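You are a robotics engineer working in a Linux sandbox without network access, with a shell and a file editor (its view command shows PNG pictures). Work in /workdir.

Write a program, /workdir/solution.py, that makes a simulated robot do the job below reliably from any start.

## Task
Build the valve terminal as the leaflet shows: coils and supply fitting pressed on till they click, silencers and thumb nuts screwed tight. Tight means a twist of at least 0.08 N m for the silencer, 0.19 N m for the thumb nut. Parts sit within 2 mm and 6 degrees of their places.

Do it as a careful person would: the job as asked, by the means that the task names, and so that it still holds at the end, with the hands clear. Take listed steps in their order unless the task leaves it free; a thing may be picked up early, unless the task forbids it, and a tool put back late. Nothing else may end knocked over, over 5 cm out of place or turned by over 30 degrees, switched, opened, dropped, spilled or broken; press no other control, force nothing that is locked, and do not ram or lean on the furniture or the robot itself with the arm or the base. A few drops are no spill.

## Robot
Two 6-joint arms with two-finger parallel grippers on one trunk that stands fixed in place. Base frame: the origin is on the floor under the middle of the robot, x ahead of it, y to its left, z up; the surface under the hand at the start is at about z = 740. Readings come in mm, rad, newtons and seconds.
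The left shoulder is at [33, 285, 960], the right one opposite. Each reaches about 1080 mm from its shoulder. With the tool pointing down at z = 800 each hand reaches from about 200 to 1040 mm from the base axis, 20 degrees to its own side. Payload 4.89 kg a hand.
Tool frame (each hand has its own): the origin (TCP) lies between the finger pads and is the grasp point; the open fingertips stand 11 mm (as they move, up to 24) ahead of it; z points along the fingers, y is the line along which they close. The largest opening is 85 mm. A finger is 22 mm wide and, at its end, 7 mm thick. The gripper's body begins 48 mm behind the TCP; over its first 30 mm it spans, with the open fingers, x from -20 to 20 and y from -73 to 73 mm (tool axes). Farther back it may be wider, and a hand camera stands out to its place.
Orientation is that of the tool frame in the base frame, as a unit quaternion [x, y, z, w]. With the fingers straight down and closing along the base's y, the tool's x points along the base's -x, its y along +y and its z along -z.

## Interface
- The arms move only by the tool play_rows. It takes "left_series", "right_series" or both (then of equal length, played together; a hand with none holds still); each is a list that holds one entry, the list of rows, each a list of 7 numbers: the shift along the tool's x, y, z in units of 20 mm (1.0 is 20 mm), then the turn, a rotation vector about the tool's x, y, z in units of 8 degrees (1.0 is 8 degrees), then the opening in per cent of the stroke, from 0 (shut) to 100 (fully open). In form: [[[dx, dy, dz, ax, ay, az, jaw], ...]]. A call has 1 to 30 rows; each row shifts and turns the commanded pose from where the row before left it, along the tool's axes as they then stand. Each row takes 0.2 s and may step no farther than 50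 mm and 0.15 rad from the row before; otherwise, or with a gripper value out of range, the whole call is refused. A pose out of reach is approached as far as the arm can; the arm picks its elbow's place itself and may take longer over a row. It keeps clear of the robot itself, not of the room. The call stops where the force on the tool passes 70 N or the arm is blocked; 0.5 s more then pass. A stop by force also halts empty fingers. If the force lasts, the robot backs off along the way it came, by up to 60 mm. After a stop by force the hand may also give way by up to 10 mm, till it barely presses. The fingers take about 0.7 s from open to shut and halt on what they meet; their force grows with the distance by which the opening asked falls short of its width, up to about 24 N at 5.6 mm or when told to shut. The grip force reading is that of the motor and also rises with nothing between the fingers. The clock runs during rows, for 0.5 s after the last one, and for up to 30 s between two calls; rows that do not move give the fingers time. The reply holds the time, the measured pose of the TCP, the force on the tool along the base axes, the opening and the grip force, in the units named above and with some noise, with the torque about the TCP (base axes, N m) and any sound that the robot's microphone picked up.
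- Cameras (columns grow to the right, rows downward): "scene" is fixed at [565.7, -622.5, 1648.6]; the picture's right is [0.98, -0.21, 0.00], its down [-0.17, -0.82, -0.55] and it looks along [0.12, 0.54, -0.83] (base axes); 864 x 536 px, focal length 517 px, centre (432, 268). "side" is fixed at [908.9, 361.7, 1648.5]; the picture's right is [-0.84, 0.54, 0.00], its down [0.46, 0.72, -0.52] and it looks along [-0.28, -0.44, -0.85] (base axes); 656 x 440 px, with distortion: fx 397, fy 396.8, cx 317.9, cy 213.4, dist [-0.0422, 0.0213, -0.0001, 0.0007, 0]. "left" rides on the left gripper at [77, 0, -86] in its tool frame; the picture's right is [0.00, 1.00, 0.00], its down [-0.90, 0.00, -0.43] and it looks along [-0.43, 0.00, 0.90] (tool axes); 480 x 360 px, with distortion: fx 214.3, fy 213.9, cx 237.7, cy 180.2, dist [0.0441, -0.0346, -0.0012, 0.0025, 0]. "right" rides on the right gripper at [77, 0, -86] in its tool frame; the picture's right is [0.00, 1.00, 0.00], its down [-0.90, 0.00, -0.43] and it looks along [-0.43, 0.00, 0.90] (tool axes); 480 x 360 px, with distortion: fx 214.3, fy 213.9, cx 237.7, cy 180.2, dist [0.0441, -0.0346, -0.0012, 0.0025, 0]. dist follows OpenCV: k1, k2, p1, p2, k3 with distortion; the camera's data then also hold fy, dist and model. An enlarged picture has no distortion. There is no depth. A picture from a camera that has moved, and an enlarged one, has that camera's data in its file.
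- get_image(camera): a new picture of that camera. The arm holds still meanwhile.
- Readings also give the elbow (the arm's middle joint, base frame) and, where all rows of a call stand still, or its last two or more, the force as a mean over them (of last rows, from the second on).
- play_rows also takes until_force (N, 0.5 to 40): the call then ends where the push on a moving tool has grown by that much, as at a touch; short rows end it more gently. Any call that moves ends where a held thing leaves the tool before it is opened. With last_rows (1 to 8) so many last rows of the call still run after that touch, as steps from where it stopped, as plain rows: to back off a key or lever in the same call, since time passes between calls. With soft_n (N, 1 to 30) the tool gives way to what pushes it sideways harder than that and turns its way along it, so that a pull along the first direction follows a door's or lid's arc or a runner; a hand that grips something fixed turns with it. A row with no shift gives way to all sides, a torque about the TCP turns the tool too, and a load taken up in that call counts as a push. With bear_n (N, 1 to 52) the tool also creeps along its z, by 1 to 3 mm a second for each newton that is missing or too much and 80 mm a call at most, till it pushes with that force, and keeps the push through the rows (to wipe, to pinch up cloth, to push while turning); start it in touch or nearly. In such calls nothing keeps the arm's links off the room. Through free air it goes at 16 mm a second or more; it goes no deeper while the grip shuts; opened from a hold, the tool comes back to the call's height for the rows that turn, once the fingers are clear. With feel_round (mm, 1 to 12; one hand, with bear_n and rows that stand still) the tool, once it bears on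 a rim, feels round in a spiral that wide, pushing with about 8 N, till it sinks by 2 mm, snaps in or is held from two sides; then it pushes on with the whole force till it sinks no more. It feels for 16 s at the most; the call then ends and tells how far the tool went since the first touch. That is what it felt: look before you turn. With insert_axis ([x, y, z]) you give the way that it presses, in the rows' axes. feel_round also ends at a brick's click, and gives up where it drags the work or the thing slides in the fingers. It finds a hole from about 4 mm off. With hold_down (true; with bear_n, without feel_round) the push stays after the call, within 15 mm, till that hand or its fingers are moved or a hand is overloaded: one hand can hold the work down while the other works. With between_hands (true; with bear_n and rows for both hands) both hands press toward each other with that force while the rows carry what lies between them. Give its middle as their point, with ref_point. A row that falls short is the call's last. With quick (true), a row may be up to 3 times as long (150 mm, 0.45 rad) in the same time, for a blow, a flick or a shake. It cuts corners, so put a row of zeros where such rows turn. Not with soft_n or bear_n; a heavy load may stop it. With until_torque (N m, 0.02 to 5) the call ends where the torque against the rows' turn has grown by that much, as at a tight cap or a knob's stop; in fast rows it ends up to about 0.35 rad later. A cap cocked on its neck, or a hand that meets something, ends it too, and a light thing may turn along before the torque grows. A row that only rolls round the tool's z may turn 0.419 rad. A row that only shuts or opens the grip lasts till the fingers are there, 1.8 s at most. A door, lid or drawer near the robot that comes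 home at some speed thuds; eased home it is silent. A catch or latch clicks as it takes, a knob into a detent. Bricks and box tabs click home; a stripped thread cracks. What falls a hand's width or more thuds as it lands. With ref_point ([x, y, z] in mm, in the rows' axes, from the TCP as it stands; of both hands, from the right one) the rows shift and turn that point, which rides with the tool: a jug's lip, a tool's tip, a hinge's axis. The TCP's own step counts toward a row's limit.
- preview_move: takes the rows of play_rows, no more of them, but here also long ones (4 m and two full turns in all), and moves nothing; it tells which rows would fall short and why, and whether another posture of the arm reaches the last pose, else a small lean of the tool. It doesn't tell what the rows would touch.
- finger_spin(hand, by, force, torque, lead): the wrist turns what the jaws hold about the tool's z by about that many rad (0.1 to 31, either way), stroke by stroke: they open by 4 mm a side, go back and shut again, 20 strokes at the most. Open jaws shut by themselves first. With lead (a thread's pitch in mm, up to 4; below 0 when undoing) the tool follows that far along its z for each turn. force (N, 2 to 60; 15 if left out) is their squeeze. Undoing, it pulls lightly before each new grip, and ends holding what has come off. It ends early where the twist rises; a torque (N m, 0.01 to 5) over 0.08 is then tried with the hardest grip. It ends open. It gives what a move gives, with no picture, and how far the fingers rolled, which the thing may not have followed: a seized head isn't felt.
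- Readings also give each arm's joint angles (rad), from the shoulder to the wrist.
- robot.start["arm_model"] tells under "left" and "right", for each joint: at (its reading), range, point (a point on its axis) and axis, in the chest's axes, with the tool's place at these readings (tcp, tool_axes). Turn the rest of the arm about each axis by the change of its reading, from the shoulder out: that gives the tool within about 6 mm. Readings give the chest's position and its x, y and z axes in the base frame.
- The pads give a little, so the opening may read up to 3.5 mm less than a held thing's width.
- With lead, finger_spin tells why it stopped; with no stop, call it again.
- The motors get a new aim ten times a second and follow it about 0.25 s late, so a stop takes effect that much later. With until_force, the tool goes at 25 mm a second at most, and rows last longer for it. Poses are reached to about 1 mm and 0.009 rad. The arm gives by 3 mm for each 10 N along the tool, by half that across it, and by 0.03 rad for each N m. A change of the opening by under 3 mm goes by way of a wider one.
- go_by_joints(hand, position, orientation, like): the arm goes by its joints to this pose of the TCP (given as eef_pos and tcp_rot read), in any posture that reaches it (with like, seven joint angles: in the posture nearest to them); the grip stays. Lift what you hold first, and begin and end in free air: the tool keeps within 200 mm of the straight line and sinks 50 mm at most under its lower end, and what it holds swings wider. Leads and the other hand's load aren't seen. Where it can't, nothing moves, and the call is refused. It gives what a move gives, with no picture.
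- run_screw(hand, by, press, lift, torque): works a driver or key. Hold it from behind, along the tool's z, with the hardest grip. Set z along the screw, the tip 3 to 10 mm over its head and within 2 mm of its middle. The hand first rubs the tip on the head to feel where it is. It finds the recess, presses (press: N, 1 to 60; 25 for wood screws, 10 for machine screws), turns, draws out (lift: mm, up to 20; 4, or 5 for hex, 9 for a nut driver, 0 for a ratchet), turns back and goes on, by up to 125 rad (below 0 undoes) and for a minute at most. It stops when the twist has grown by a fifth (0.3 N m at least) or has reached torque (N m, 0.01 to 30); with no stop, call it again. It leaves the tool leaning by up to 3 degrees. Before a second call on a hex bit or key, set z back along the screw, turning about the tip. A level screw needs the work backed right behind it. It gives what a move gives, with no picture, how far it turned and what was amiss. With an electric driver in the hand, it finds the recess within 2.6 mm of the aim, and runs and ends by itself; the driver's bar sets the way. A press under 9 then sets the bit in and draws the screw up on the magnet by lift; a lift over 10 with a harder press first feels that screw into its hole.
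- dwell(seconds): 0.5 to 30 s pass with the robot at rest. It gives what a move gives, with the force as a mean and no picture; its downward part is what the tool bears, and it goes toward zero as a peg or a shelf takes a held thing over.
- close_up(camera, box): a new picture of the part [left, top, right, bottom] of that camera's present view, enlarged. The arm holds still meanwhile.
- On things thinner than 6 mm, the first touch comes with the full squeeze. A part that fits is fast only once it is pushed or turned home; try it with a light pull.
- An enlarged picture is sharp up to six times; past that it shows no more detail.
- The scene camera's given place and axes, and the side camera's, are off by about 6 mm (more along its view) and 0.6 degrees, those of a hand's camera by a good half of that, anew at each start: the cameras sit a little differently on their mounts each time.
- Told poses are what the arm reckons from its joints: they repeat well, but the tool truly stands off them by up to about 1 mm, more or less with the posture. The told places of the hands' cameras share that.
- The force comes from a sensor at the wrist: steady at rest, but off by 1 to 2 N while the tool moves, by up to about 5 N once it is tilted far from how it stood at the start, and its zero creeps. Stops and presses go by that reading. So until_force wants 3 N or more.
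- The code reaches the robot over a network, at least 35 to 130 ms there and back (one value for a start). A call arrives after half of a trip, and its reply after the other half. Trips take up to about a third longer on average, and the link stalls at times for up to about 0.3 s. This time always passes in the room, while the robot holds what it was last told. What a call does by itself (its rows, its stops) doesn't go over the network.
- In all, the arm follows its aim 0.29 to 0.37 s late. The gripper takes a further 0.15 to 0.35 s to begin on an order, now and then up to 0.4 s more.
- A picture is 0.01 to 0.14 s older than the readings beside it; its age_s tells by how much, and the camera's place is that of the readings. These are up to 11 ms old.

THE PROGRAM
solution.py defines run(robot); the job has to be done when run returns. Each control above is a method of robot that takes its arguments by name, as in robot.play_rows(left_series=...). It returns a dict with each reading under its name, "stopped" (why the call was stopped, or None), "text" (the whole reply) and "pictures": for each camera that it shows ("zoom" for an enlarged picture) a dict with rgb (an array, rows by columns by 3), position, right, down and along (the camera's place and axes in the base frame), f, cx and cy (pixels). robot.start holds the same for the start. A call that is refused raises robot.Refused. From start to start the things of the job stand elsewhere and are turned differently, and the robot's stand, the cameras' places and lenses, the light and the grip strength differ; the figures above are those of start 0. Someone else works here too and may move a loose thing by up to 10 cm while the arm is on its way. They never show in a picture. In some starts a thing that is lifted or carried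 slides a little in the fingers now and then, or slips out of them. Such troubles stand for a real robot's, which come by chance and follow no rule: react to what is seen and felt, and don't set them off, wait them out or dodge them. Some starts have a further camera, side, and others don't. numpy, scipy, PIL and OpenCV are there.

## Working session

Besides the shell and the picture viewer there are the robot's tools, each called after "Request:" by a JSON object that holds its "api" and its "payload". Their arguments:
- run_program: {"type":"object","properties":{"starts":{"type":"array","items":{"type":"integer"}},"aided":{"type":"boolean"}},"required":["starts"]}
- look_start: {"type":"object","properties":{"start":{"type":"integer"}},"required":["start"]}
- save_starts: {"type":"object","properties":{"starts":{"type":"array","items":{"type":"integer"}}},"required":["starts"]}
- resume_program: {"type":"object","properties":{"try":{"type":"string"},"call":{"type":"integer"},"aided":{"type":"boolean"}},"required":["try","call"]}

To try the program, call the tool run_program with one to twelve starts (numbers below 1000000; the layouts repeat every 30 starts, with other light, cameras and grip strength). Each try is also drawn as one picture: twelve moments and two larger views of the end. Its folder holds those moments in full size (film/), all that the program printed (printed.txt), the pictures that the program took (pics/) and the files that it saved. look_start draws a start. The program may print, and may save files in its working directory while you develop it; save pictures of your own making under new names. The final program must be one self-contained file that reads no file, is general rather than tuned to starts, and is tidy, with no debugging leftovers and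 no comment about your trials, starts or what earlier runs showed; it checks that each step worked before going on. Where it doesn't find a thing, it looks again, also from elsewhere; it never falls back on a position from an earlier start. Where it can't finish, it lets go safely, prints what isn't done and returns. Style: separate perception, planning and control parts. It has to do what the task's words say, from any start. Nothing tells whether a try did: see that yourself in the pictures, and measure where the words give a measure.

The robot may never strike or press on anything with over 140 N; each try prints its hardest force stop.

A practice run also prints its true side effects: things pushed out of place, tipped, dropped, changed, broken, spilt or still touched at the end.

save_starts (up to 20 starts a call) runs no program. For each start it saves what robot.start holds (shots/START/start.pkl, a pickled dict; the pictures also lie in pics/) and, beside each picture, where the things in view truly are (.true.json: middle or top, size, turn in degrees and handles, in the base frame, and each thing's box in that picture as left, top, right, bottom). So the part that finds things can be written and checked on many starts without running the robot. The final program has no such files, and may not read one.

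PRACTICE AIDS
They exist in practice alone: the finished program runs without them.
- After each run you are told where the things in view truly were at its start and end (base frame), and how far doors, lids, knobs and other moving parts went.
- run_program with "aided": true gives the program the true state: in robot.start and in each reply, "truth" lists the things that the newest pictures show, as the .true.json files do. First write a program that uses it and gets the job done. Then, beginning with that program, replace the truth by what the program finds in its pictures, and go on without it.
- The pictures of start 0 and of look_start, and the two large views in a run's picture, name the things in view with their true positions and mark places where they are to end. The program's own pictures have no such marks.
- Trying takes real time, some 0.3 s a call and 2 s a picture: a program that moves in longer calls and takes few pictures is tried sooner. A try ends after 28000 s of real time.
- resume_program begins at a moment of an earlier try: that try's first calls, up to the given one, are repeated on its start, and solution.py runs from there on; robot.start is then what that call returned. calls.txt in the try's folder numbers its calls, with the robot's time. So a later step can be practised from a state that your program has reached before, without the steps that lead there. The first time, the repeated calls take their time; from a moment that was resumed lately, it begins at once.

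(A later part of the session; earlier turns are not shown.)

```bash
cd /workdir; cat dev/src/1_geometry.py dev/src/2a_body.py dev/src/2b_models.py
```

```text
"""Builds the valve terminal with two arms and their hand cameras.

The file has six parts:
  GEOMETRY    poses as 4 x 4 matrices, in mm
  SHAPES      the parts, the bench and the gripper as boxes and cylinders
  PERCEPTION  finds those shapes in pictures by their edges and colours
  PLANNING    reach, clearance, grasps, regrasps and viewpoints
  CONTROL     moves of one arm, guarded by force
  JOB         the steps of the leaflet, each with its check
"""
import copy
import itertools
from collections import namedtuple
from dataclasses import dataclass, field
from functools import cached_property, lru_cache, partial

import cv2
import numpy as np
from scipy.optimize import least_squares
from scipy.spatial.transform import Rotation

# ======================================================================
# GEOMETRY
# ======================================================================

UP = np.array([0.0, 0.0, 1.0])


def shift(x=0.0, y=0.0, z=0.0):
    pose = np.eye(4)
    pose[:3, 3] = x, y, z
    return pose


def turn(axis, degrees):
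    i, j = {"x": (1, 2), "y": (2, 0), "z": (0, 1)}[axis]
    c, s = np.cos(np.radians(degrees)), np.sin(np.radians(degrees))
    pose = np.eye(4)
    pose[i, i], pose[i, j], pose[j, i], pose[j, j] = c, -s, s, c
    return pose


def make_pose(position, axes):
    pose = np.eye(4)
    pose[:3, :3], pose[:3, 3] = axes, position
    return pose


def inverse(pose):
    return make_pose(-pose[:3, :3].T @ pose[:3, 3], pose[:3, :3].T)


def apply(pose, points):
    return np.asarray(points, float) @ pose[:3, :3].T + pose[:3, 3]


def moved(pose, step):
    """The pose shifted by step[:3] and turned about its own origin by the rotation vector step[3:]."""
    step = np.asarray(step, float)
    return make_pose(pose[:3, 3] + step[:3], cv2.Rodrigues(step[3:].copy())[0] @ pose[:3, :3])


def step_between(start, end):
    """The step for which moved(start, step) is end."""
    rotation = Rotation.from_matrix(end[:3, :3] @ start[:3, :3].T)
    return np.concatenate([end[:3, 3] - start[:3, 3], rotation.as_rotvec()])


def norm(vectors):
    return np.sqrt(np.sum(np.square(vectors), axis=-1))


def unit(vectors):
    return vectors / np.maximum(norm(vectors), 1e-12)[..., None]


def angle_between(a, b):
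    return np.degrees(np.arccos(np.clip(unit(a) @ unit(b), -1, 1)))


def heading(vector):
    return np.degrees(np.arctan2(vector[1], vector[0]))


def wrapped(degrees):
    return (degrees + 180) % 360 - 180


def grid(*ranges):
    return np.stack(np.meshgrid(*ranges, indexing="ij"), -1).reshape(-1, len(ranges)).astype(float)


def pointing_down(yaw=0.0, pitch=0.0):
    """A tool that points down, with its camera facing along yaw, and is tipped that way by pitch."""
    return turn("z", yaw) @ turn("y", 180 - pitch)


# ======================================================================
# SHAPES
# ======================================================================

# A SHADED solid may look just like the bench. A VAGUE one hides things and takes up room,
# but its edges aren't looked for.
METAL, WHITE, BLACK, DIM, GREEN, BLUE, RED, GOLD, CREAM, SHADED, BACKGROUND, VAGUE = range(12)

Solid = namedtuple("Solid", "low high round paint")
Outline = namedtuple("Outline", "points sideways behind ahead")


def box(x, y, z, paint):
    """A box from a range along each axis; a single number r stands for (-r, r)."""
    low, high = zip(*[r if isinstance(r, tuple) else (-r, r) for r in (x, y, z)])
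    return Solid(low, high, False, paint)


def cylinder(x, y, radius, z, paint):
    return Solid((x - radius, y - radius, z[0]), (x + radius, y + radius, z[1]), True, paint)


def on_top(z, layer=1):
    """The z range of a flat mark on a face at that height."""
    return z - 0.2, z + 0.01 * layer


def bevelled(solid, bevel):
    """Three boxes whose joint outline is that of the box with bevelled edges."""
    insets = bevel * (1 - np.eye(3))
    return [Solid(solid.low + inset, solid.high - inset, False, solid.paint) for inset in insets]


def spaced(start, end, spacing):
    count = max(1, round(abs(end - start) / spacing))
    return start + (end - start) * (np.arange(count) + 0.5) / count


class Body:
    """A rigid thing made of boxes and of cylinders along its z."""

    def __init__(self, solids, spacing=2.0):
        self.solids, self.spacing = solids, spacing
        self.low = np.array([s.low for s in solids], float)
        self.high = np.array([s.high for s in solids], float)
        self.round = np.array([s.round for s in solids])
        self.paint = np.array([s.paint for s in solids])
        self.middles, self.halves = (self.low + self.high) / 2, (self.high - self.low) / 2
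        self.corners = grid(*zip(self.low.min(0), self.high.max(0)))
        self.middle = self.corners.mean(0)
        self.radius = norm(self.corners[0] - self.middle)

    @cached_property
    def edges(self):
        """Points on all edges and rims, with the direction of the edge at each."""
        points, directions = [], []
        for low, high, middle, half, is_round in zip(self.low, self.high, self.middles, self.halves, self.round):
            levels = [high[2]] if half[2] < 0.15 else [low[2], high[2]]
            if is_round:
                angles = spaced(0, 2 * np.pi, min(self.spacing / half[0], 0.4))
                for z in levels:
                    points.append(np.c_[middle[:2] + half[0] * np.c_[np.cos(angles), np.sin(angles)], z + 0 * angles])
                    directions.append(np.c_[-np.sin(angles), np.cos(angles), 0 * angles])
                continue
            for axis in np.flatnonzero(half > 0.6):
                ranges = [(low[0], high[0]), (low[1], high[1]), levels]
                ranges[axis] = spaced(low[axis], high[axis], self.spacing)
                points.append(grid(*ranges))
                directions.append(np.tile(np.eye(3)[axis], (len(points[-1]), 1)))
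        return np.concatenate(points), np.concatenate(directions)

    @cached_property
    def skin(self):
        """Points all over the surface, for clearance checks."""
        points = []
        for low, high, middle, half, is_round in zip(self.low, self.high, self.middles, self.halves, self.round):
            if half[2] < 0.15:
                continue
            ranges = [np.linspace(a, b, 2 + int((b - a) / max(4, self.spacing))) for a, b in zip(low, high)]
            if is_round:
                angle, z = grid(spaced(0, 2 * np.pi, min(max(3, self.spacing) / half[0], 0.8)), ranges[2]).T
                points.append(np.c_[middle[:2] + half[0] * np.c_[np.cos(angle), np.sin(angle)], z])
            else:
                block = grid(*ranges)
                points.append(block[(np.abs(block - middle) > half - 1e-6).any(1)])
        points = np.concatenate(points)
        return points[np.unique(np.round(points / 0.7), axis=0, return_index=True)[1]]

    def distance(self, points):
        """How far each point lies outside the body; below zero inside."""
        offset = np.abs(points[:, None] - self.middles)
        beyond = offset - self.halves
        beyond[:, self.round, 0] = norm(offset[:, self.round, :2]) - self.halves[self.round, 0]
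        beyond[:, self.round, 1] = -np.inf
        return (norm(np.maximum(beyond, 0)) + np.minimum(beyond.max(2), 0)).min(1)

    def cast(self, eye, rays, shrink=0.0):
        """For each ray from the eye: the distance to the first solid, its paint and the face that is hit."""
        slopes = 1 / np.where(np.abs(rays) < 1e-9, 1e-9, rays)
        centre = (self.middles - eye).T[:, None] * slopes.T[:, :, None]
        span = (self.halves - shrink).T[:, None] * np.abs(slopes).T[:, :, None]
        if self.round.any():
            axes, flat = self.middles[self.round, :2] - eye[:2], rays[:, :2]
            length = np.maximum(np.sum(flat ** 2, 1), 1e-12)[:, None]
            nearest = flat @ axes.T / length
            square = nearest ** 2 - (np.sum(axes ** 2, 1) - (self.halves[self.round, 0] - shrink) ** 2) / length
            centre[0][:, self.round], span[0][:, self.round] = nearest, np.sign(square) * np.sqrt(np.abs(square))
        entries = centre - span
        depth = entries.max(0)
        depth[(depth > (centre + span).min(0)) | (depth < 0)] = np.inf
        rows, first = np.arange(len(rays)), depth.argmin(1)
        depth = depth[rows, first]
        return depth, np.where(np.isfinite(depth), self.paint[first], BACKGROUND), entries[:, rows, first].argmax(0)

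    def flanks(self, eye):
        """Points on the lines along which the cylinders turn away from the eye."""
        points = [np.empty((0, 3))]
        for middle, half in zip(self.middles[self.round], self.halves[self.round]):
            toward = eye[:2] - middle[:2]
            if half[2] > 0.6 and norm(toward) > 1.5 * half[0]:
                angles = np.arctan2(toward[1], toward[0]) + np.arccos(half[0] / norm(toward)) * np.array([-1, 1])
                steep = max(0.2, norm(toward) / norm(eye - middle))
                heights = middle[2] + spaced(-half[2], half[2], min(self.spacing, 2) / steep)
                angle, z = grid(angles, heights).T
                points.append(np.c_[middle[:2] + half[0] * np.c_[np.cos(angle), np.sin(angle)], z])
        return np.concatenate(points)

    def outline(self, eye):
        """The edge points that show from the eye, with the paint on either side of them."""
        flanks = self.flanks(eye)
        points = np.concatenate([self.edges[0], flanks])
        directions = np.concatenate([self.edges[1], np.tile(UP, (len(flanks), 1))])
        seen = self.cast(eye, unit(points - eye), 0.04)[0] > norm(points - eye) - 0.3
        points = points[seen]
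        sideways = unit(np.cross(points - eye, directions[seen]))
        beside = np.concatenate([points - 0.12 * sideways, points + 0.12 * sideways])
        depth, paint, face = (a.reshape(2, -1) for a in self.cast(eye, unit(beside - eye)))
        stepped = (face[0] != face[1]) | (np.abs(np.diff(np.minimum(depth, 1e6), axis=0)[0]) > 4)
        shows = (paint[0] != paint[1]) | (stepped & ~np.isin(paint[0], (BLACK, DIM, CREAM, SHADED, BACKGROUND)))
        shows &= (paint != VAGUE).all(0)
        return Outline(points[shows], sideways[shows], paint[0, shows], paint[1, shows])


# The manifold's frame: the origin lies on its bright face, amid the four stations; x points to the rear,
# y toward station 1. Each part's frame: the origin lies in its underside, on its bore or between its holes.

BENCH_Z = 740.0
MANIFOLD_HEIGHT = 24.0
STATIONS = (57, 19, -19, -57)
SUPPLY_PORT = (-16, 137)
EXHAUST_PORTS = ((28, 137), (28, -137))
STUDS = ((-2, 100), (-2, -100))
BLOCK_TOP, POST_TOP, STUD_TOP, PIN_TOP = 6.0, 34.8, 53.2, 10.0
STEM_X, STEM_FOOT, STEM_TOP = 41.5, 14.0, 41.0


def ring(x, y, outer, inner, z):
    return [cylinder(x, y, outer, on_top(z), METAL), cylinder(x, y, inner, on_top(z, 2), BLACK)]


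def pin(x, y, radius, z, paint):
    shoulder = z[1] - 0.45 * radius
    return [cylinder(x, y, radius, (z[0], shoulder), paint), cylinder(x, y, 0.67 * radius, (shoulder, z[1]), paint)]


def manifold_body():
    solids = [box((-33.9, 45.6), 82, (-24, 0), METAL), *ring(*SUPPLY_PORT, 7.55, 5, 6.2)]
    for ends, port, stud in zip(((82, 157), (-157, -82)), EXHAUST_PORTS, STUDS):
        solids += [*bevelled(box((-34, 45.8), ends, (-24, 5.8), BLACK), 1), *ring(*port, 7.55, 5, 6.2),
                   cylinder(*stud, 7, (5.8, POST_TOP), VAGUE), *pin(*stud, 2.95, (POST_TOP, STUD_TOP), METAL)]
    for y in STATIONS:
        solids += [cylinder(x, y, 2.6, on_top(0), BLACK) for x in (-10, 0, 10)]
        solids += [cylinder(x, y, 1.9, (0, 9.5), DIM) for x in (-21, 21)]
        solids.append(box((-44, -33.9), (y - 13, y + 13), (-19, -6), VAGUE))
    return Body(solids, 3)


def valve_body(paint):
    return Body([box(29, 9.85, (0, 30), paint), box((29, 64.9), 9.85, (0, 13.85), paint),
                 *bevelled(box((-34, -28), 9.4, (0, 28.5), BLACK), 0.7),
                 *pin(STEM_X, 0, 3.92, (13.85, STEM_TOP), METAL),
                 cylinder(19, 0, 3, on_top(30.35), WHITE), box((-25.5, -14.5), 8, on_top(30.3), WHITE)])


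MANIFOLD = manifold_body()
PLATE = Body([box(29, 10, (0, 4.95), GREEN), *(cylinder(x, 0, 4.55, on_top(5), DIM) for x in (-10, 0, 10)),
              *(cylinder(x, 0, 2.28, on_top(4.95), DIM) for x in (-21, 21))], 1.5)
COIL = Body([*bevelled(box((-10, 13.8), 9.9, (0, 28), BLACK), 1), *bevelled(box((13, 21.8), 7, (7, 22.8), METAL), 0.4),
             *ring(0, 0, 7.04, 4.2, 28.5)], 1.5)
BAR = Body([box(7.9, 111.9, (0, 5.95), METAL), *(cylinder(0, y, 3.8, on_top(5.95), DIM) for y in (-100, 100))], 8)
NUT = Body([cylinder(0, 0, 6, (0, 4), METAL), cylinder(0, 0, 12.1, (4, 14), METAL),
            cylinder(0, 0, 3.3, on_top(14.1), DIM)], 1.5)
SILENCER = Body([cylinder(0, 0, 4.6, (0, 7.8), BLACK), cylinder(0, 0, 8.2, (7.8, 13), BLACK),
                 cylinder(0, 0, 8, (13, 41), SHADED), cylinder(0, 0, 7.6, (41, 42.1), CREAM),
                 cylinder(0, 0, 6, (42.1, 42.9), CREAM)], 1.5)
FITTING = Body([cylinder(0, 0, 4.4, (0, 7), METAL), cylinder(0, 0, 6.95, (7, 21.1), METAL),
                cylinder(0, 0, 7.1, (21.1, 26), BLUE), cylinder(0, 0, 2.9, on_top(26), DIM)], 1.5)

# A rest is a way of lying on the bench: a turn, a height above the bench, and after how many degrees about
# the vertical it looks the same (0 for a round thing). A kind's first rest is the way up that it is built in.
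# A grip closes along an axis in the part's frame; the fingertips reach bite mm below its middle.
Rest = namedtuple("Rest", "turn height period")
Grip = namedtuple("Grip", "middle axis width bite")
Kind = namedtuple("Kind", "name body paint rests grips")

X, Y, Z = np.eye(3)
RACK_HEIGHT = 11.0
UPRIGHT = np.eye(4)
ROUND_RESTS = (Rest(UPRIGHT, 0, 0), Rest(turn("y", 90), 0, 360), Rest(turn("y", 180), 0, 0))
BOX_RESTS = tuple(Rest(turn("x", roll), 0, 360) for roll in (0, 90, -90))
FLAT_RESTS = (Rest(UPRIGHT, 0, 180), Rest(UPRIGHT, RACK_HEIGHT, 180))

SUPPLY_FITTING = Kind("supply fitting", FITTING, BLUE, ROUND_RESTS,
                      (Grip((0, 0, 18), Y, 14, 6), Grip((0, 0, 13), Z, 26, 5), Grip((0, 0, 13), Z, 26, 0)))
SILENCERS = Kind("silencer", SILENCER, CREAM, ROUND_RESTS,
                 (Grip((0, 0, 30), Y, 16, 7), Grip((0, 0, 21.5), Z, 43, 5), Grip((0, 0, 21.5), Z, 43, 0)))
SEAL_PLATES = Kind("seal plate", PLATE, GREEN, (*FLAT_RESTS, Rest(turn("y", 19), 0, 360), Rest(turn("x", 42), 0, 360)),
                   (Grip((0, 0, 2.5), X, 58, 1.7), *(Grip((x, 0, 2.5), Y, 20, 1.7) for x in (0, -12, 12))))
VALVES = {paint: Kind(f"{name} valve", valve_body(paint), paint, BOX_RESTS,
                      (*(Grip((x, 0, 24), Y, 20, 6) for x in (4, -10, 16)), Grip((5.7, 0, 27), X, 79, 5),
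                       Grip((4, 0, 15), Z, 30, 5)))
          for name, paint in (("blue", BLUE), ("red", RED), ("gold", GOLD))}
COILS = Kind("coil", COIL, BLACK, (*BOX_RESTS, *(Rest(turn("y", pitch), 0, 360) for pitch in (-90, 90, 180))),
             (Grip((1, 0, 21), Y, 20, 6), Grip((6, 0, 18), X, 32, 5), Grip((2, 0, 14), Z, 28, 5),
              *(Grip((6, -1.5 * side, 16), unit(X + 0.6 * side * Y), 35, 6) for side in (-1, 1))))
CLAMP_BAR = Kind("clamp bar", BAR, METAL, (*FLAT_RESTS, Rest(turn("x", 3.7), 0, 360), Rest(turn("y", 45), 0, 360)),
                 tuple(Grip((0, y, 3), X, 16, 2.2) for y in (0, -20, 20, -40, 40)))
THUMB_NUTS = Kind("thumb nut", NUT, METAL, ROUND_RESTS, (Grip((0, 0, 9), Y, 24.5, 4), Grip((0, 0, 7), Z, 14, 2)))

# What else belongs to the workbench, in the manifold's frame but with z = 0 on the bench.
WORK_AREA = ((-225, 330), (-470, 470))
RACKS = Body([box((-143, -108), (180, 370), (0, RACK_HEIGHT), METAL),
              box((-154, -124), (-346, -190), (0, RACK_HEIGHT), METAL),
              *(box((-153, -113), (y - 12, y + 12), (0, RACK_HEIGHT), METAL) for y in (-70, 70)),
              box((-3, 15), 174, (0, 10), METAL)])
MARKINGS = Body([box((-235, 500), y, (-1, 0), VAGUE) for y in ((-369, -358), (-382, -379), (423, 437))] +
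                [box((x - 1, x + 1), (-552, -380), (-1, 0), VAGUE) for x in (-184, 146)])
NEXT_STATION = Body([*(cylinder(x, y, 22, (0, 28), VAGUE) for x in (21, 101) for y in (-426, -506)),
                     *(cylinder(x, y, 11, (0, 25), VAGUE) for x in (-139, -59) for y in (-426, -506)),
                     box((-200, 120), (-900, -580), (0, 110), VAGUE)])

# The leaflet's frame: the origin lies amid its lower edge, x runs up the sheet. Two of its panels show
# the valves of stations 1 to 4 in full colour.
LEAFLET_LEAN = turn("y", -60)
LEAFLET = Body([box((0, 305), 213.5, (-2, 0), WHITE),
                *(box((30, 58), y, on_top(0), BLACK) for y in ((-191, -165), (-106.5, -80)))], 8)
LEAFLET_FOOT = Body([box((0, 195), 213.5, (-1, 0), VAGUE)])
LEAFLET_VALVES = (((138, 149), (135, 140), (132, 131), (129, 122)),
                  ((47.5, -115.3), (47.5, -128.7), (47.5, -142), (47.5, -155.5)))
NEXT_LEAFLET = shift(200, -675) @ LEAFLET_LEAN


def tip_reach(opening):
    """How far the fingertips stand ahead of the TCP; they swing on links 57.5 mm long."""
    return np.sqrt(57.5 ** 2 - (opening / 2 - 5.7) ** 2) - 32.8


def both_sides(x, y, z):
    return [box(x, y, z, BLACK), box(x, (-y[1], -y[0]), z, BLACK)]


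@lru_cache(maxsize=64)
def pads(opening):
    """The two pads with their rounded corners."""
    half, tip = opening / 2, tip_reach(opening)
    return Body([solid for a in np.radians([0, 22, 45, 68, 90]) for solid in
                 both_sides(6 + 5 * np.cos(a), (half, half + 6.6), (tip - 37.5, tip - 5 + 5 * np.sin(a)))], 1)


@lru_cache(maxsize=256)
def fingers(opening):
    """Pads, fingers, links and palm in the tool's frame."""
    half, tip = opening / 2, tip_reach(opening)
    return Body([*both_sides(11, (half, half + 7.5), (tip - 37.5, tip)),
                 *both_sides(8, (half + 7, half + 15), (tip - 42, tip - 6)),
                 *both_sides(18, (half, half + 23), (tip - 58, tip - 38)),
                 *both_sides(15, (half + 22, half + 35), (tip - 58, tip - 43)),
                 *both_sides(20, (half * 0.6, half * 0.7 + 44), (tip - 75, tip - 58)),
                 box(20, 72, (-95, -48), BLACK)])


FULL_OPENING = 85.0

# The rest of the hand: the palm, the camera on its bracket, the socket opposite and the wrist.
HAND = Body([box(20, 72, (-95, -48), VAGUE), box((20, 98), 26, (-124, -82), VAGUE),
             box((-55, -20), 16, (-124, -86), VAGUE), cylinder(0, 0, 45, (-240, -80), VAGUE)], 12)
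```

```bash
cd /workdir; cat dev/src/3a_fit.py dev/src/3b_calib.py dev/src/3c_find.py
```

```text
# ======================================================================
# PERCEPTION
# ======================================================================

Placed = namedtuple("Placed", "body pose")
Matches = namedtuple("Matches", "points normals pixels strength weight scale")

CAMERA_MOUNT = make_pose((77, 0, -86), (turn("y", -25.46) @ turn("z", 90))[:3, :3])

# How far a fit may move a pose: along x, y, z in mm and about them in rad.
FLAT = (30, 30, 0.05, 0.0005, 0.0005, 1)
FREE = (30, 30, 8, 0.3, 0.3, 1)


def ramp(values, zero, one):
    return np.clip((values - zero) / (one - zero), 0, 1)


def likeness(colours):
    """How well each colour, given relative to the bench's grey, suits each paint (first axis)."""
    r, g, b = np.moveaxis(colours, -1, 0)
    light = (r + g + b) / 3
    scale = light + 0.15
    green = ramp((g - np.maximum(r, b)) / scale, 0.04, 0.13)
    blue = ramp((b - r) / scale, 0.22, 0.42) * ramp((b - g) / scale, 0.03, 0.12)
    red = ramp((r - g) / scale, 0.2, 0.4) * ramp((g - b) / (np.abs(r - b) + 0.02), 0.42, 0.25)
    gold = ramp((g - b) / scale, 0.2, 0.36) * ramp((r - g) / scale, 0.0, 0.08)
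    warm = (r - b) / scale
    cream = ramp(warm, 0.02, 0.06) * ramp(warm, 0.42, 0.3) * ramp((g - b) / scale, 0.015, 0.045) * ramp(light, 0.15, 0.3)
    plain = ramp((np.maximum(np.maximum(r, g), b) - np.minimum(np.minimum(r, g), b)) / scale, 0.45, 0.25)
    metal, white = plain * ramp(light, 0.2, 0.45), plain * ramp(light, 0.45, 0.7)
    black, dim = plain * ramp(light, 0.68, 0.48), ramp(light, 1.5, 0.6)
    return np.stack([metal, white, black, dim, green, blue, red, gold, cream, plain * ramp(light, 0.1, 0.25), np.ones_like(r)])


def agreement(like, behind, ahead):
    """How well an edge's sides suit their paints; like(paints, side) is the likeness on side -1 or 1."""
    result = 1.0
    for own, other, side in ((behind, ahead, -1), (ahead, behind, 1)):
        marked = ((own == BACKGROUND) & ~np.isin(other, (METAL, WHITE, DIM, SHADED)))[:, None]
        value = like(np.where(marked[:, 0], other, own), side)
        result = result * np.where(marked, 1 - 0.7 * value, 0.1 + 0.9 * value)
    return result


class View:
    """A picture without distortion from a hand's camera."""

    def __init__(self, picture, opening, camera):
        self.rgb, self.f = picture["rgb"], picture["f"]
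        self.centre = np.array([picture["cx"], picture["cy"]]) - 0.5
        self.size = np.array(self.rgb.shape[1::-1])
        left, _, right = np.linalg.svd(np.array([picture["right"], picture["down"], picture["along"]]).T)
        self.tool = make_pose(picture["position"], left @ right) @ inverse(CAMERA_MOUNT)
        self.opening, self.camera = opening, camera

    @property
    def pose(self):
        return self.tool @ self.camera.mount

    @property
    def eye(self):
        return self.pose[:3, 3]

    @cached_property
    def grey(self):
        """The colour that the bench has in this picture."""
        light = (self.rgb[::4, ::4] / self.camera.tint).min(2)
        lit = light[(light > 0.6 * self.camera.level) & (light < 1.3 * self.camera.level)]
        level = np.median(lit) if lit.size > 0.05 * light.size else self.camera.level
        return np.float32(self.camera.tint * level)

    @property
    def colours(self):
        return view_colours(self)

    def from_the_hand(self):
        """The same picture, with the tool's frame in place of the base frame."""
        view = copy.copy(self)
        view.tool = np.eye(4)
        return view

    def project(self, points):
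        local = apply(inverse(self.pose), points)
        return local[..., :2] / np.maximum(local[..., 2:], 1) * self.f + self.centre

    def at_height(self, pixels, z):
        """The points at height z that the pixels show."""
        flat = (np.atleast_2d(pixels) - self.centre) / self.f
        rays = np.c_[flat, np.ones(len(flat))] @ self.pose[:3, :3].T
        return self.eye + rays * ((z - self.eye[2]) / np.minimum(rays[:, 2:], -0.05))

    def shows(self, points, others=(), border=3):
        """Which points lie in the picture, hidden neither by the fingers nor by the other things."""
        pixels, eye = self.project(points), self.eye
        seen = ((pixels > border) & (pixels < self.size - 1 - border)).all(1)
        rays, depths = unit(points - eye), norm(points - eye)
        for body, pose in [Placed(fingers(round(self.opening, 1)), self.tool), *others]:
            toward = apply(pose, body.middle) - eye
            near = seen & (toward @ toward - (rays @ toward) ** 2 < body.radius ** 2)
            if near.any():
                hit = body.cast(apply(inverse(pose), eye), rays[near] @ pose[:3, :3], -0.5)[0]
                seen[near] = hit > depths[near] - 2.5
        return seen


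@lru_cache(maxsize=48)
def view_colours(view):
    return cv2.GaussianBlur(np.float32(view.rgb) / view.grey, (0, 0), 0.7)


def edge_strength(contrast):
    return contrast ** 2 / (contrast ** 2 + 0.045 ** 2)


def match_edges(view, outline, pose, reach):
    """Looks up to reach mm to both sides of each outline point for the edge that belongs to it."""
    points = apply(pose, outline.points)
    pixels = view.project(points)
    along = np.cross(outline.sideways @ pose[:3, :3].T, unit(points - view.eye))
    tangents = unit(view.project(points + 0.1 * along) - pixels)
    normals = tangents[:, ::-1] * (-1, 1)
    scale = view.f / norm(points.mean(0) - view.eye)
    span = max(2.5, reach * scale)
    offsets = np.arange(-int(span) - 3, int(span) + 4)
    across = pixels[:, None] + normals[:, None] * offsets[:, None]
    profile = np.mean([cv2.remap(view.colours, np.float32(across + t * tangents[:, None]), None, cv2.INTER_LINEAR,
                                 borderMode=cv2.BORDER_REPLICATE)
                       for t in np.array([-1, 0, 1]) * min(2.0, 0.5 * scale)], axis=0)
    contrast = norm(profile[:, 2:] - profile[:, :-2]) / np.sqrt(3)
    before, here, after = contrast[:, :-2], contrast[:, 1:-1], contrast[:, 2:]
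    likes, rows = likeness(profile), np.arange(len(points))
    suits = agreement(lambda paints, side: likes[paints, rows, 2 + 2 * side:len(offsets) - 2 + 2 * side],
                      outline.behind, outline.ahead)
    strength = edge_strength(here) * suits * ((here >= before) & (here > after))
    best = np.argmax(strength * here ** 0.3 * np.exp(-(offsets[2:-2] / span) ** 2), axis=1)
    a, b, c = before[rows, best], here[rows, best], after[rows, best]
    found = offsets[2:-2][best] + np.clip((a - c) / np.minimum(2 * (a - 2 * b + c), -1e-6), -0.5, 0.5)
    faint = (outline.behind == outline.ahead) | (np.minimum(outline.behind, outline.ahead) == SHADED)
    weight = np.where(faint, 0.1, 1)
    return Matches(outline.points, normals, pixels + normals * found[:, None], strength[rows, best], weight, scale)


def visible_outline(view, body, pose, others=()):
    outline = body.outline(apply(inverse(pose), view.eye))
    seen = view.shows(apply(pose, outline.points), others)
    return Outline(*(a[seen] for a in outline))


def misfit(view, matches, pose):
    """The distances in pixels between the outline's points and their edges."""
    return np.sum((view.project(apply(pose, matches.points)) - matches.pixels) * matches.normals, axis=1)


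def fit(body, pose, views, slack=FLAT, reaches=(4, 2, 1, 0.6), others=()):
    """Moves the body onto its edges in the views. Returns its pose and the share of its outline that is found."""
    start, stiffness, score = pose, np.diag(1 / np.square(slack)), 0.0
    for reach in reaches:
        outlines = [(view, visible_outline(view, body, pose, others)) for view in views]
        found = [(view, match_edges(view, o, pose, reach)) for view, o in outlines if len(o.points) >= 10]
        if not found:
            return start, 0.0
        for narrowing in (0.6, 0.4, 0.25, 0.25):
            matrix, vector = stiffness.copy(), stiffness @ step_between(pose, start)
            for view, matches in found:
                camera, points = view.pose, apply(pose, matches.points)
                local = apply(inverse(camera), points)
                slope = np.c_[matches.normals, -np.sum(matches.normals * local[:, :2], 1) / local[:, 2]]
                slope = (slope * view.f / local[:, 2:]) @ camera[:3, :3].T
                jacobian = np.c_[slope, np.cross(points - pose[:3, 3], slope)]
                errors = misfit(view, matches, pose)
                weights = matches.strength / (1 + (errors / max(0.8, narrowing * reach * matches.scale)) ** 2) ** 2
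                weights *= min(1, 60 / len(errors)) / (0.3 + 0.04 * matches.scale) ** 2
                matrix += jacobian.T @ (jacobian * weights[:, None])
                vector -= jacobian.T @ (errors * weights)
            pose = moved(pose, np.linalg.solve(matrix, vector))
        hits = [m.strength * ramp(np.abs(misfit(view, m, pose)) / (0.8 + 0.25 * m.scale), 2, 1) for view, m in found]
        score = float(np.average(np.concatenate(hits), weights=np.concatenate([m.weight for _, m in found])))
    return pose, score


@dataclass
class Camera:
    """What is learnt about a hand's camera: its true mount, its colour cast and the bench's brightness in it."""
    mount: np.ndarray = field(default_factory=CAMERA_MOUNT.copy)
    tint: np.ndarray = field(default_factory=lambda: np.ones(3))
    level: float = 140.0

    def balance(self, view, points):
        """Takes the commonest colour at these points as the bench's grey."""
        u, v = np.int32(view.project(points[view.shows(points)])).T
        colours = np.float32(cv2.blur(view.rgb, (3, 3))[v, u]) + 0.01
        light = colours.mean(1)
        self.level = float(np.percentile(light, 60))
        usual = np.abs(light - self.level) < 0.15 * self.level
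        self.tint = np.median(colours[usual] / light[usual, None], axis=0)


def calibrate(camera, views, manifold, pad_view, others=()):
    """Finds the camera's mount from views of the manifold and of the pads. Returns the manifold's pose and a score."""
    poses = [fit(MANIFOLD, manifold, [view], (20, 20, 10, 0.01, 0.01, 0.05), (12, 8, 4, 2, 1), others)[0]
             for view in views]
    pad_body, scales = pads(pad_view.opening), np.tile([1, 1, 1, 0.002, 0.002, 0.002], 2)
    for pad_reach in (None, 3, 1.2, 0.8):
        found = [(view, match_edges(view, visible_outline(view, MANIFOLD, pose, others), pose, 0.8), None)
                 for view, pose in zip(views, poses)]
        if pad_reach:
            outline = pad_body.outline(camera.mount[:3, 3])
            tips = outline.points[:, 2] > tip_reach(pad_view.opening) - 8
            matches = match_edges(pad_view, Outline(*(a[tips] for a in outline)), pad_view.tool, pad_reach)
            found.append((pad_view, matches._replace(strength=2 * matches.strength), pad_view.tool))
        mount = camera.mount

        def errors(x):
            camera.mount, pose = moved(mount, (x * scales)[:6]), moved(manifold, (x * scales)[6:])
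            edges = [m.strength * misfit(view, m, pose if fixed is None else fixed) for view, m, fixed in found]
            return np.concatenate([*edges, 0.05 * x, [0.5 * (pose[2, 3] - MANIFOLD_HEIGHT - BENCH_Z)]])

        x = least_squares(errors, np.zeros(12), loss="soft_l1", f_scale=0.6, max_nfev=25).x
        camera.mount, manifold = moved(mount, (x * scales)[:6]), moved(manifold, (x * scales)[6:])
        poses = [manifold] * len(views)
    score = fit(MANIFOLD, manifold, views, reaches=(1,), others=others)[1]
    return shift(*manifold[:3, 3]) @ turn("z", heading(manifold[:3, 0])), score


def blobs(view, paint, z, areas):
    """The middles, at height z, of the patches of that paint whose area in mm2 lies in the given range."""
    mask = np.uint8(likeness(cv2.blur(view.colours, (3, 3)))[paint] > 0.5)
    _, _, stats, middles = cv2.connectedComponentsWithStats(mask)
    points = view.at_height(middles, z)
    across, down = view.at_height(middles + (1, 0), z) - points, view.at_height(middles + (0, 1), z) - points
    area = stats[:, cv2.CC_STAT_AREA] * norm(np.cross(across, down))
    wanted = (area > areas[0]) & (area < areas[1]) & (np.arange(len(area)) > 0)
    return points[wanted][view.shows(points[wanted])]


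def find_manifold(view):
    """Its pose from the two black end blocks, or None."""
    height, best = BENCH_Z + MANIFOLD_HEIGHT, (None, 0.4)
    for a, b in itertools.permutations(blobs(view, BLACK, height, (2500, 16000)), 2):
        if abs(norm(a - b) - 239) < 35:
            guess = shift(*(a + b) / 2) @ turn("z", heading(a - b) - 90) @ shift(-6)
            found = fit(MANIFOLD, guess, [view], (30, 30, 8, 0.01, 0.01, 1), (20, 12, 8, 4, 3, 2))
            best = max(best, found, key=lambda result: result[1])
    return best[0]


# Shares of a part's outline that have to be found.
SURE, LIKELY = 0.6, 0.45


@dataclass(eq=False)
class Part:
    kind: Kind
    pose: np.ndarray
    score: float = 0.0

    @property
    def placed(self):
        return Placed(self.kind.body, self.pose)

    @property
    def middle(self):
        return apply(self.pose, self.kind.body.middle)

    def hides(self, points, eye):
        rays = unit(points - eye) @ self.pose[:3, :3]
        return np.isfinite(self.kind.body.cast(apply(inverse(self.pose), eye), rays, -4)[0]).all()


def disc(radius):
    size = 2 * max(1, round(radius)) + 1
    return cv2.getStructuringElement(cv2.MORPH_ELLIPSE, (size, size))


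def gradients(colours):
    """The contrast at each pixel and the direction, from 0 to pi, across its edge."""
    dx, dy = (cv2.Sobel(colours, -1, *order, scale=0.25) for order in ((1, 0), (0, 1)))
    xx, yy, xy = (np.mean(a * b, axis=2) for a, b in ((dx, dx), (dy, dy), (dx, dy)))
    return np.sqrt(xx + yy), np.arctan2(2 * xy, xx - yy) / 2 % np.pi


class Patch:
    """The piece of a view round a point, at grain mm a pixel, made ready for trying many poses."""

    DIRECTIONS = 16

    def __init__(self, view, point, radius, grain=1.0):
        self.view, self.maps = view, {}
        self.zoom, self.side = apply(inverse(view.pose), point)[2] / view.f / grain, int(2 * radius / grain)
        self.origin = self.side / 2 - self.zoom * view.project(point)
        matrix, size = np.c_[self.zoom * np.eye(2), self.origin], (self.side, self.side)
        colours = cv2.GaussianBlur(view.colours, (0, 0), 0.3 / self.zoom)
        colours = cv2.warpAffine(colours, matrix, size, borderMode=cv2.BORDER_REPLICATE)
        self.unseen = cv2.warpAffine(np.ones(view.size[::-1], np.uint8), matrix, size) == 0
        contrast, self.direction = gradients(colours)
        self.strength, self.likes = edge_strength(contrast), likeness(colours)

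    def suitability(self, behind, ahead, direction):
        """How well each pixel, or one close to it, suits an edge of that direction between these paints."""
        if (behind, ahead, direction) not in self.maps:
            angle = 2 * np.pi * direction / self.DIRECTIONS
            step = np.round(1.8 * np.array([np.sin(angle), np.cos(angle)])).astype(int)
            suits = agreement(lambda paints, side: np.roll(self.likes[paints[0]], -side * step, (0, 1)).reshape(1, -1),
                              np.array([behind]), np.array([ahead])).reshape(self.strength.shape)
            value = np.float32(self.strength * suits * ramp(np.abs(np.cos(self.direction - float(angle))), 0.85, 0.96))
            spread = np.maximum(cv2.dilate(value, np.ones((3, 3))), 0.8 * cv2.dilate(value, disc(2)))
            spread[self.unseen] = 0.3
            self.maps[behind, ahead, direction] = spread
        return self.maps[behind, ahead, direction]

    def best_shift(self, body, pose, shifts):
        """The score and the pose for the one of the shifts that suits the picture best."""
        view = self.view
        outline = body.outline(apply(inverse(pose), view.eye))
        chosen = np.flatnonzero(outline.behind != outline.ahead)
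        outline = Outline(*(a[chosen[::1 + len(chosen) // 120]] for a in outline))
        points = apply(pose, outline.points)
        pixels = view.project(points)
        across = view.project(points + 0.1 * outline.sideways @ pose[:3, :3].T) - pixels
        direction = np.round(np.arctan2(across[:, 1], across[:, 0]) * self.DIRECTIONS / (2 * np.pi)) % self.DIRECTIONS
        places = np.round(pixels * self.zoom + self.origin).astype(int) @ (1, self.side)
        slides = (view.project(points.mean(0) + shifts) - view.project(points.mean(0))) * self.zoom
        slides = np.round(slides).astype(int) @ (1, self.side)
        sorts = np.c_[outline.behind, outline.ahead, direction].astype(int).tolist()
        scores = sum(self.suitability(*sort).take(place + slides, mode="clip") for sort, place in zip(sorts, places))
        return scores.max() / len(places), shift(*shifts[scores.argmax()]) @ pose


def bench_under(manifold):
    return shift(*manifold[:2, 3], BENCH_Z) @ turn("z", heading(manifold[:3, 0]))


def find_leaflet(view, bench):
    """The pose of the leaflet behind the manifold, or None."""
    middle = bench @ shift(215, 0, 1)
    patch = Patch(view, apply(middle @ LEAFLET_LEAN, LEAFLET.middle), 600, 2.0)
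    shifts = grid(np.arange(-10, 11, 5), np.arange(-30, 31, 5), [0])
    tries = [patch.best_shift(LEAFLET, middle @ shift(x, y) @ turn("z", yaw) @ LEAFLET_LEAN, shifts)
             for x, y, yaw in grid(range(-50, 51, 25), range(-120, 121, 60), range(-15, 16, 3))]
    pose, score = max((fit(LEAFLET, pose, [view], reaches=(8, 5, 3))
                       for _, pose in sorted(tries, key=lambda t: -t[0])[:3]), key=lambda result: result[1])
    return pose if score > LIKELY else None


def read_valve_order(views, leaflet):
    """The valves' paints from station 1 on, from a view of each of the two panels; None if they aren't clear."""
    likes = 0
    for view, places in zip(views, LEAFLET_VALVES):
        points = np.c_[places, np.zeros(4)][:, None] + grid(range(-3, 4), range(-2, 3), [0])
        colours = cv2.remap(view.colours, np.float32(view.project(apply(leaflet, points))), None, cv2.INTER_LINEAR)
        likes = likes + likeness(colours).mean(2)
    ranked = sorted((likes[order, range(4)].sum(), order) for order in set(itertools.permutations((BLUE, BLUE, RED, GOLD))))
    return ranked[-1][1] if ranked[-1][0] > ranked[-2][0] + 0.4 else None


def resting(body, rest, yaw, point):
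    """The pose of a body at rest with its middle over the point."""
    pose = turn("z", yaw) @ rest.turn
    x, y, _ = point - apply(pose, body.middle)
    return shift(x, y, BENCH_Z + rest.height - apply(pose, body.skin)[:, 2].min()) @ pose


def best_views(views, point, count=4):
    showing = [view for view in views if view.shows(point[None], border=-10)[0]]
    return sorted(showing, key=lambda view: norm(point - view.eye))[:count]


def refine(kind, pose, views, others, reaches=(4, 2, 1, 0.6)):
    """The part as it fits best near that pose: as level as it is, or else tipped."""
    level = Part(kind, *fit(kind.body, pose, views, FLAT, reaches, others))
    if level.score < 0.15:
        return level
    tipped = Part(kind, *fit(kind.body, level.pose, views, FREE, reaches, others))
    lowest = apply(tipped.pose, kind.body.skin)[:, 2].min() - BENCH_Z
    gain = tipped.score - level.score
    part = tipped if gain > (-0.02 if kind.body.radius > 28 else 0.08) and lowest > -3 else level
    seen = sum(view.shows(apply(part.pose, kind.body.skin[::5]), others).mean() for view in views)
    part.score *= min(1.0, seen / 0.6)
    return part


def recognise(view, pixel, views, kinds, others):
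    """The part that best explains what the view shows at that pixel, or None."""
    point = view.at_height(pixel, BENCH_Z + 10)[0]
    amounts = (Patch(view, point, 18).likes > 0.5).sum((1, 2))
    views, best = best_views(views, point), None
    for kind in sorted(kinds, key=lambda k: (k.paint == METAL, -amounts[k.paint], k.body.radius)):
        if amounts[kind.paint] < 25:
            continue
        body = kind.body
        patch = Patch(view, point, 2 * body.radius + 15)
        steps = np.arange(-body.radius - 6, body.radius + 6, 2.5)
        shifts = grid(steps, steps, [0])
        for rest in kind.rests:
            height = apply(resting(body, rest, 0, point), body.middle)[2]
            spot = view.at_height(pixel, height)[0]
            covering = shifts[body.distance(apply(inverse(resting(body, rest, 0, spot)), spot - shifts)) < 7]
            tries = [patch.best_shift(body, resting(body, rest, yaw, spot), apply(turn("z", yaw), covering))
                     for yaw in spaced(0, rest.period, np.degrees(5 / body.radius))]
            for score, pose in sorted(tries, key=lambda t: -t[0])[:2]:
                if score > max(0.35, best.score - 0.15 if best else 0):
                    part = refine(kind, pose, views, others)
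                    best = part if not best or part.score > best.score + 0.01 else best
            if best and best.score > (0.88 if kind.paint in (METAL, GREEN) else SURE):
                break
        if best and best.score > SURE:
            break
    return best


def silhouette(view, things):
    mask = np.zeros(view.size[::-1], np.uint8)
    for body, pose in things:
        for low, high in zip(body.low - 1.5, body.high + 1.5):
            points = apply(pose, grid(*(np.linspace(a, b, 2 + int((b - a) / 40)) for a, b in zip(low, high))))
            points = points[apply(inverse(view.pose), points)[:, 2] > 20]
            if len(points) > 2:
                cv2.fillConvexPoly(mask, cv2.convexHull(np.int32(np.round(view.project(points)))), 1)
    return cv2.dilate(mask, disc(2)) > 0


def unexplained_spots(view, things):
    """Pixels amid edges that belong to none of the things, each with the size of its patch in mm."""
    scale = view.f / norm(view.at_height(view.size / 2, BENCH_Z)[0] - view.eye)
    contrast, _ = gradients(cv2.GaussianBlur(view.colours, (0, 0), 0.5 * scale))
    edges = (contrast * max(1, scale / 1.5) > 0.05) & ~silhouette(view, things)
    filled = cv2.morphologyEx(np.uint8(edges), cv2.MORPH_CLOSE, disc(9 * scale))
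    depth = cv2.distanceTransform(np.pad(filled, 1), cv2.DIST_L2, 3)[1:-1, 1:-1].copy() / np.float32(scale)
    spots = []
    while depth.max() > 3:
        _, size, _, pixel = cv2.minMaxLoc(depth)
        spots.append((size, np.array(pixel, float)))
        cv2.circle(depth, pixel, round(24 * scale), 0, -1)
    return spots


def overlaps(part, things):
    skin = apply(part.pose, 0.6 * part.kind.body.skin + 0.4 * part.kind.body.middle)
    return any(np.mean(body.distance(apply(inverse(pose), skin)) < 0) > 0.3 for body, pose in things)


def find_parts(views, wanted, known, bench):
    """Looks for the wanted kinds (one entry for each part) where the known things don't explain the views."""
    wanted, found, doubtful = list(wanted), [], []

    def things():
        return [*known, *(part.placed for part in found)]

    def take(part):
        if any(kind is part.kind for kind in wanted) and not overlaps(part, things()):
            wanted.pop([kind is part.kind for kind in wanted].index(True))
            found.append(part)

    spots = [(size, view, pixel) for view in views for size, pixel in unexplained_spots(view, known)]
    for _, view, pixel in sorted(spots, key=lambda spot: -spot[0]):
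        point = view.at_height(pixel, BENCH_Z + 10)
        inside = all(low < at < high for at, (low, high) in zip(apply(inverse(bench), point[0]), WORK_AREA))
        if not wanted or not inside or not view.shows(point)[0]:
            continue
        if any(p.hides(point, view.eye) for p in found) or sum(p.hides(point, view.eye) for p in doubtful) > 1:
            continue
        part = recognise(view, pixel, views, {kind.name: kind for kind in wanted}.values(), things())
        if part and part.score > (0.75 if part.kind.paint == METAL else SURE):
            take(part)
        elif part and part.score > LIKELY:
            doubtful.append(part)
    for part in sorted(doubtful, key=lambda p: -p.score):
        take(part)
    return found


def measure_hold(body, hold, view):
    """The pose of a held part in the tool's frame. Its depth is left as it was unless it has plainly slid."""
    views = [view.from_the_hand()]
    steady, steady_score = fit(body, hold, views, (3, 1, 0.1, 0.02, 0.02, 0.03), (3, 1.5, 0.8, 0.5))
    if norm(steady[:3, 3] - hold[:3, 3]) < 1.2 and steady_score > SURE:
        return steady, steady_score
    guesses = [shift(x, 0, z) @ turn("y", pitch) @ hold for x, z in ((0, 0), (5, 0), (-5, 0), (0, 5))
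               for pitch in (0, -12, 12)]
    slid, slid_score = max((fit(body, guess, views, (8, 1, 4, 0.03, 0.3, 0.05), (5, 3, 1.5, 0.8, 0.5))
                            for guess in guesses), key=lambda result: result[1])
    return (slid, slid_score) if slid_score > steady_score + 0.04 else (steady, steady_score)
```

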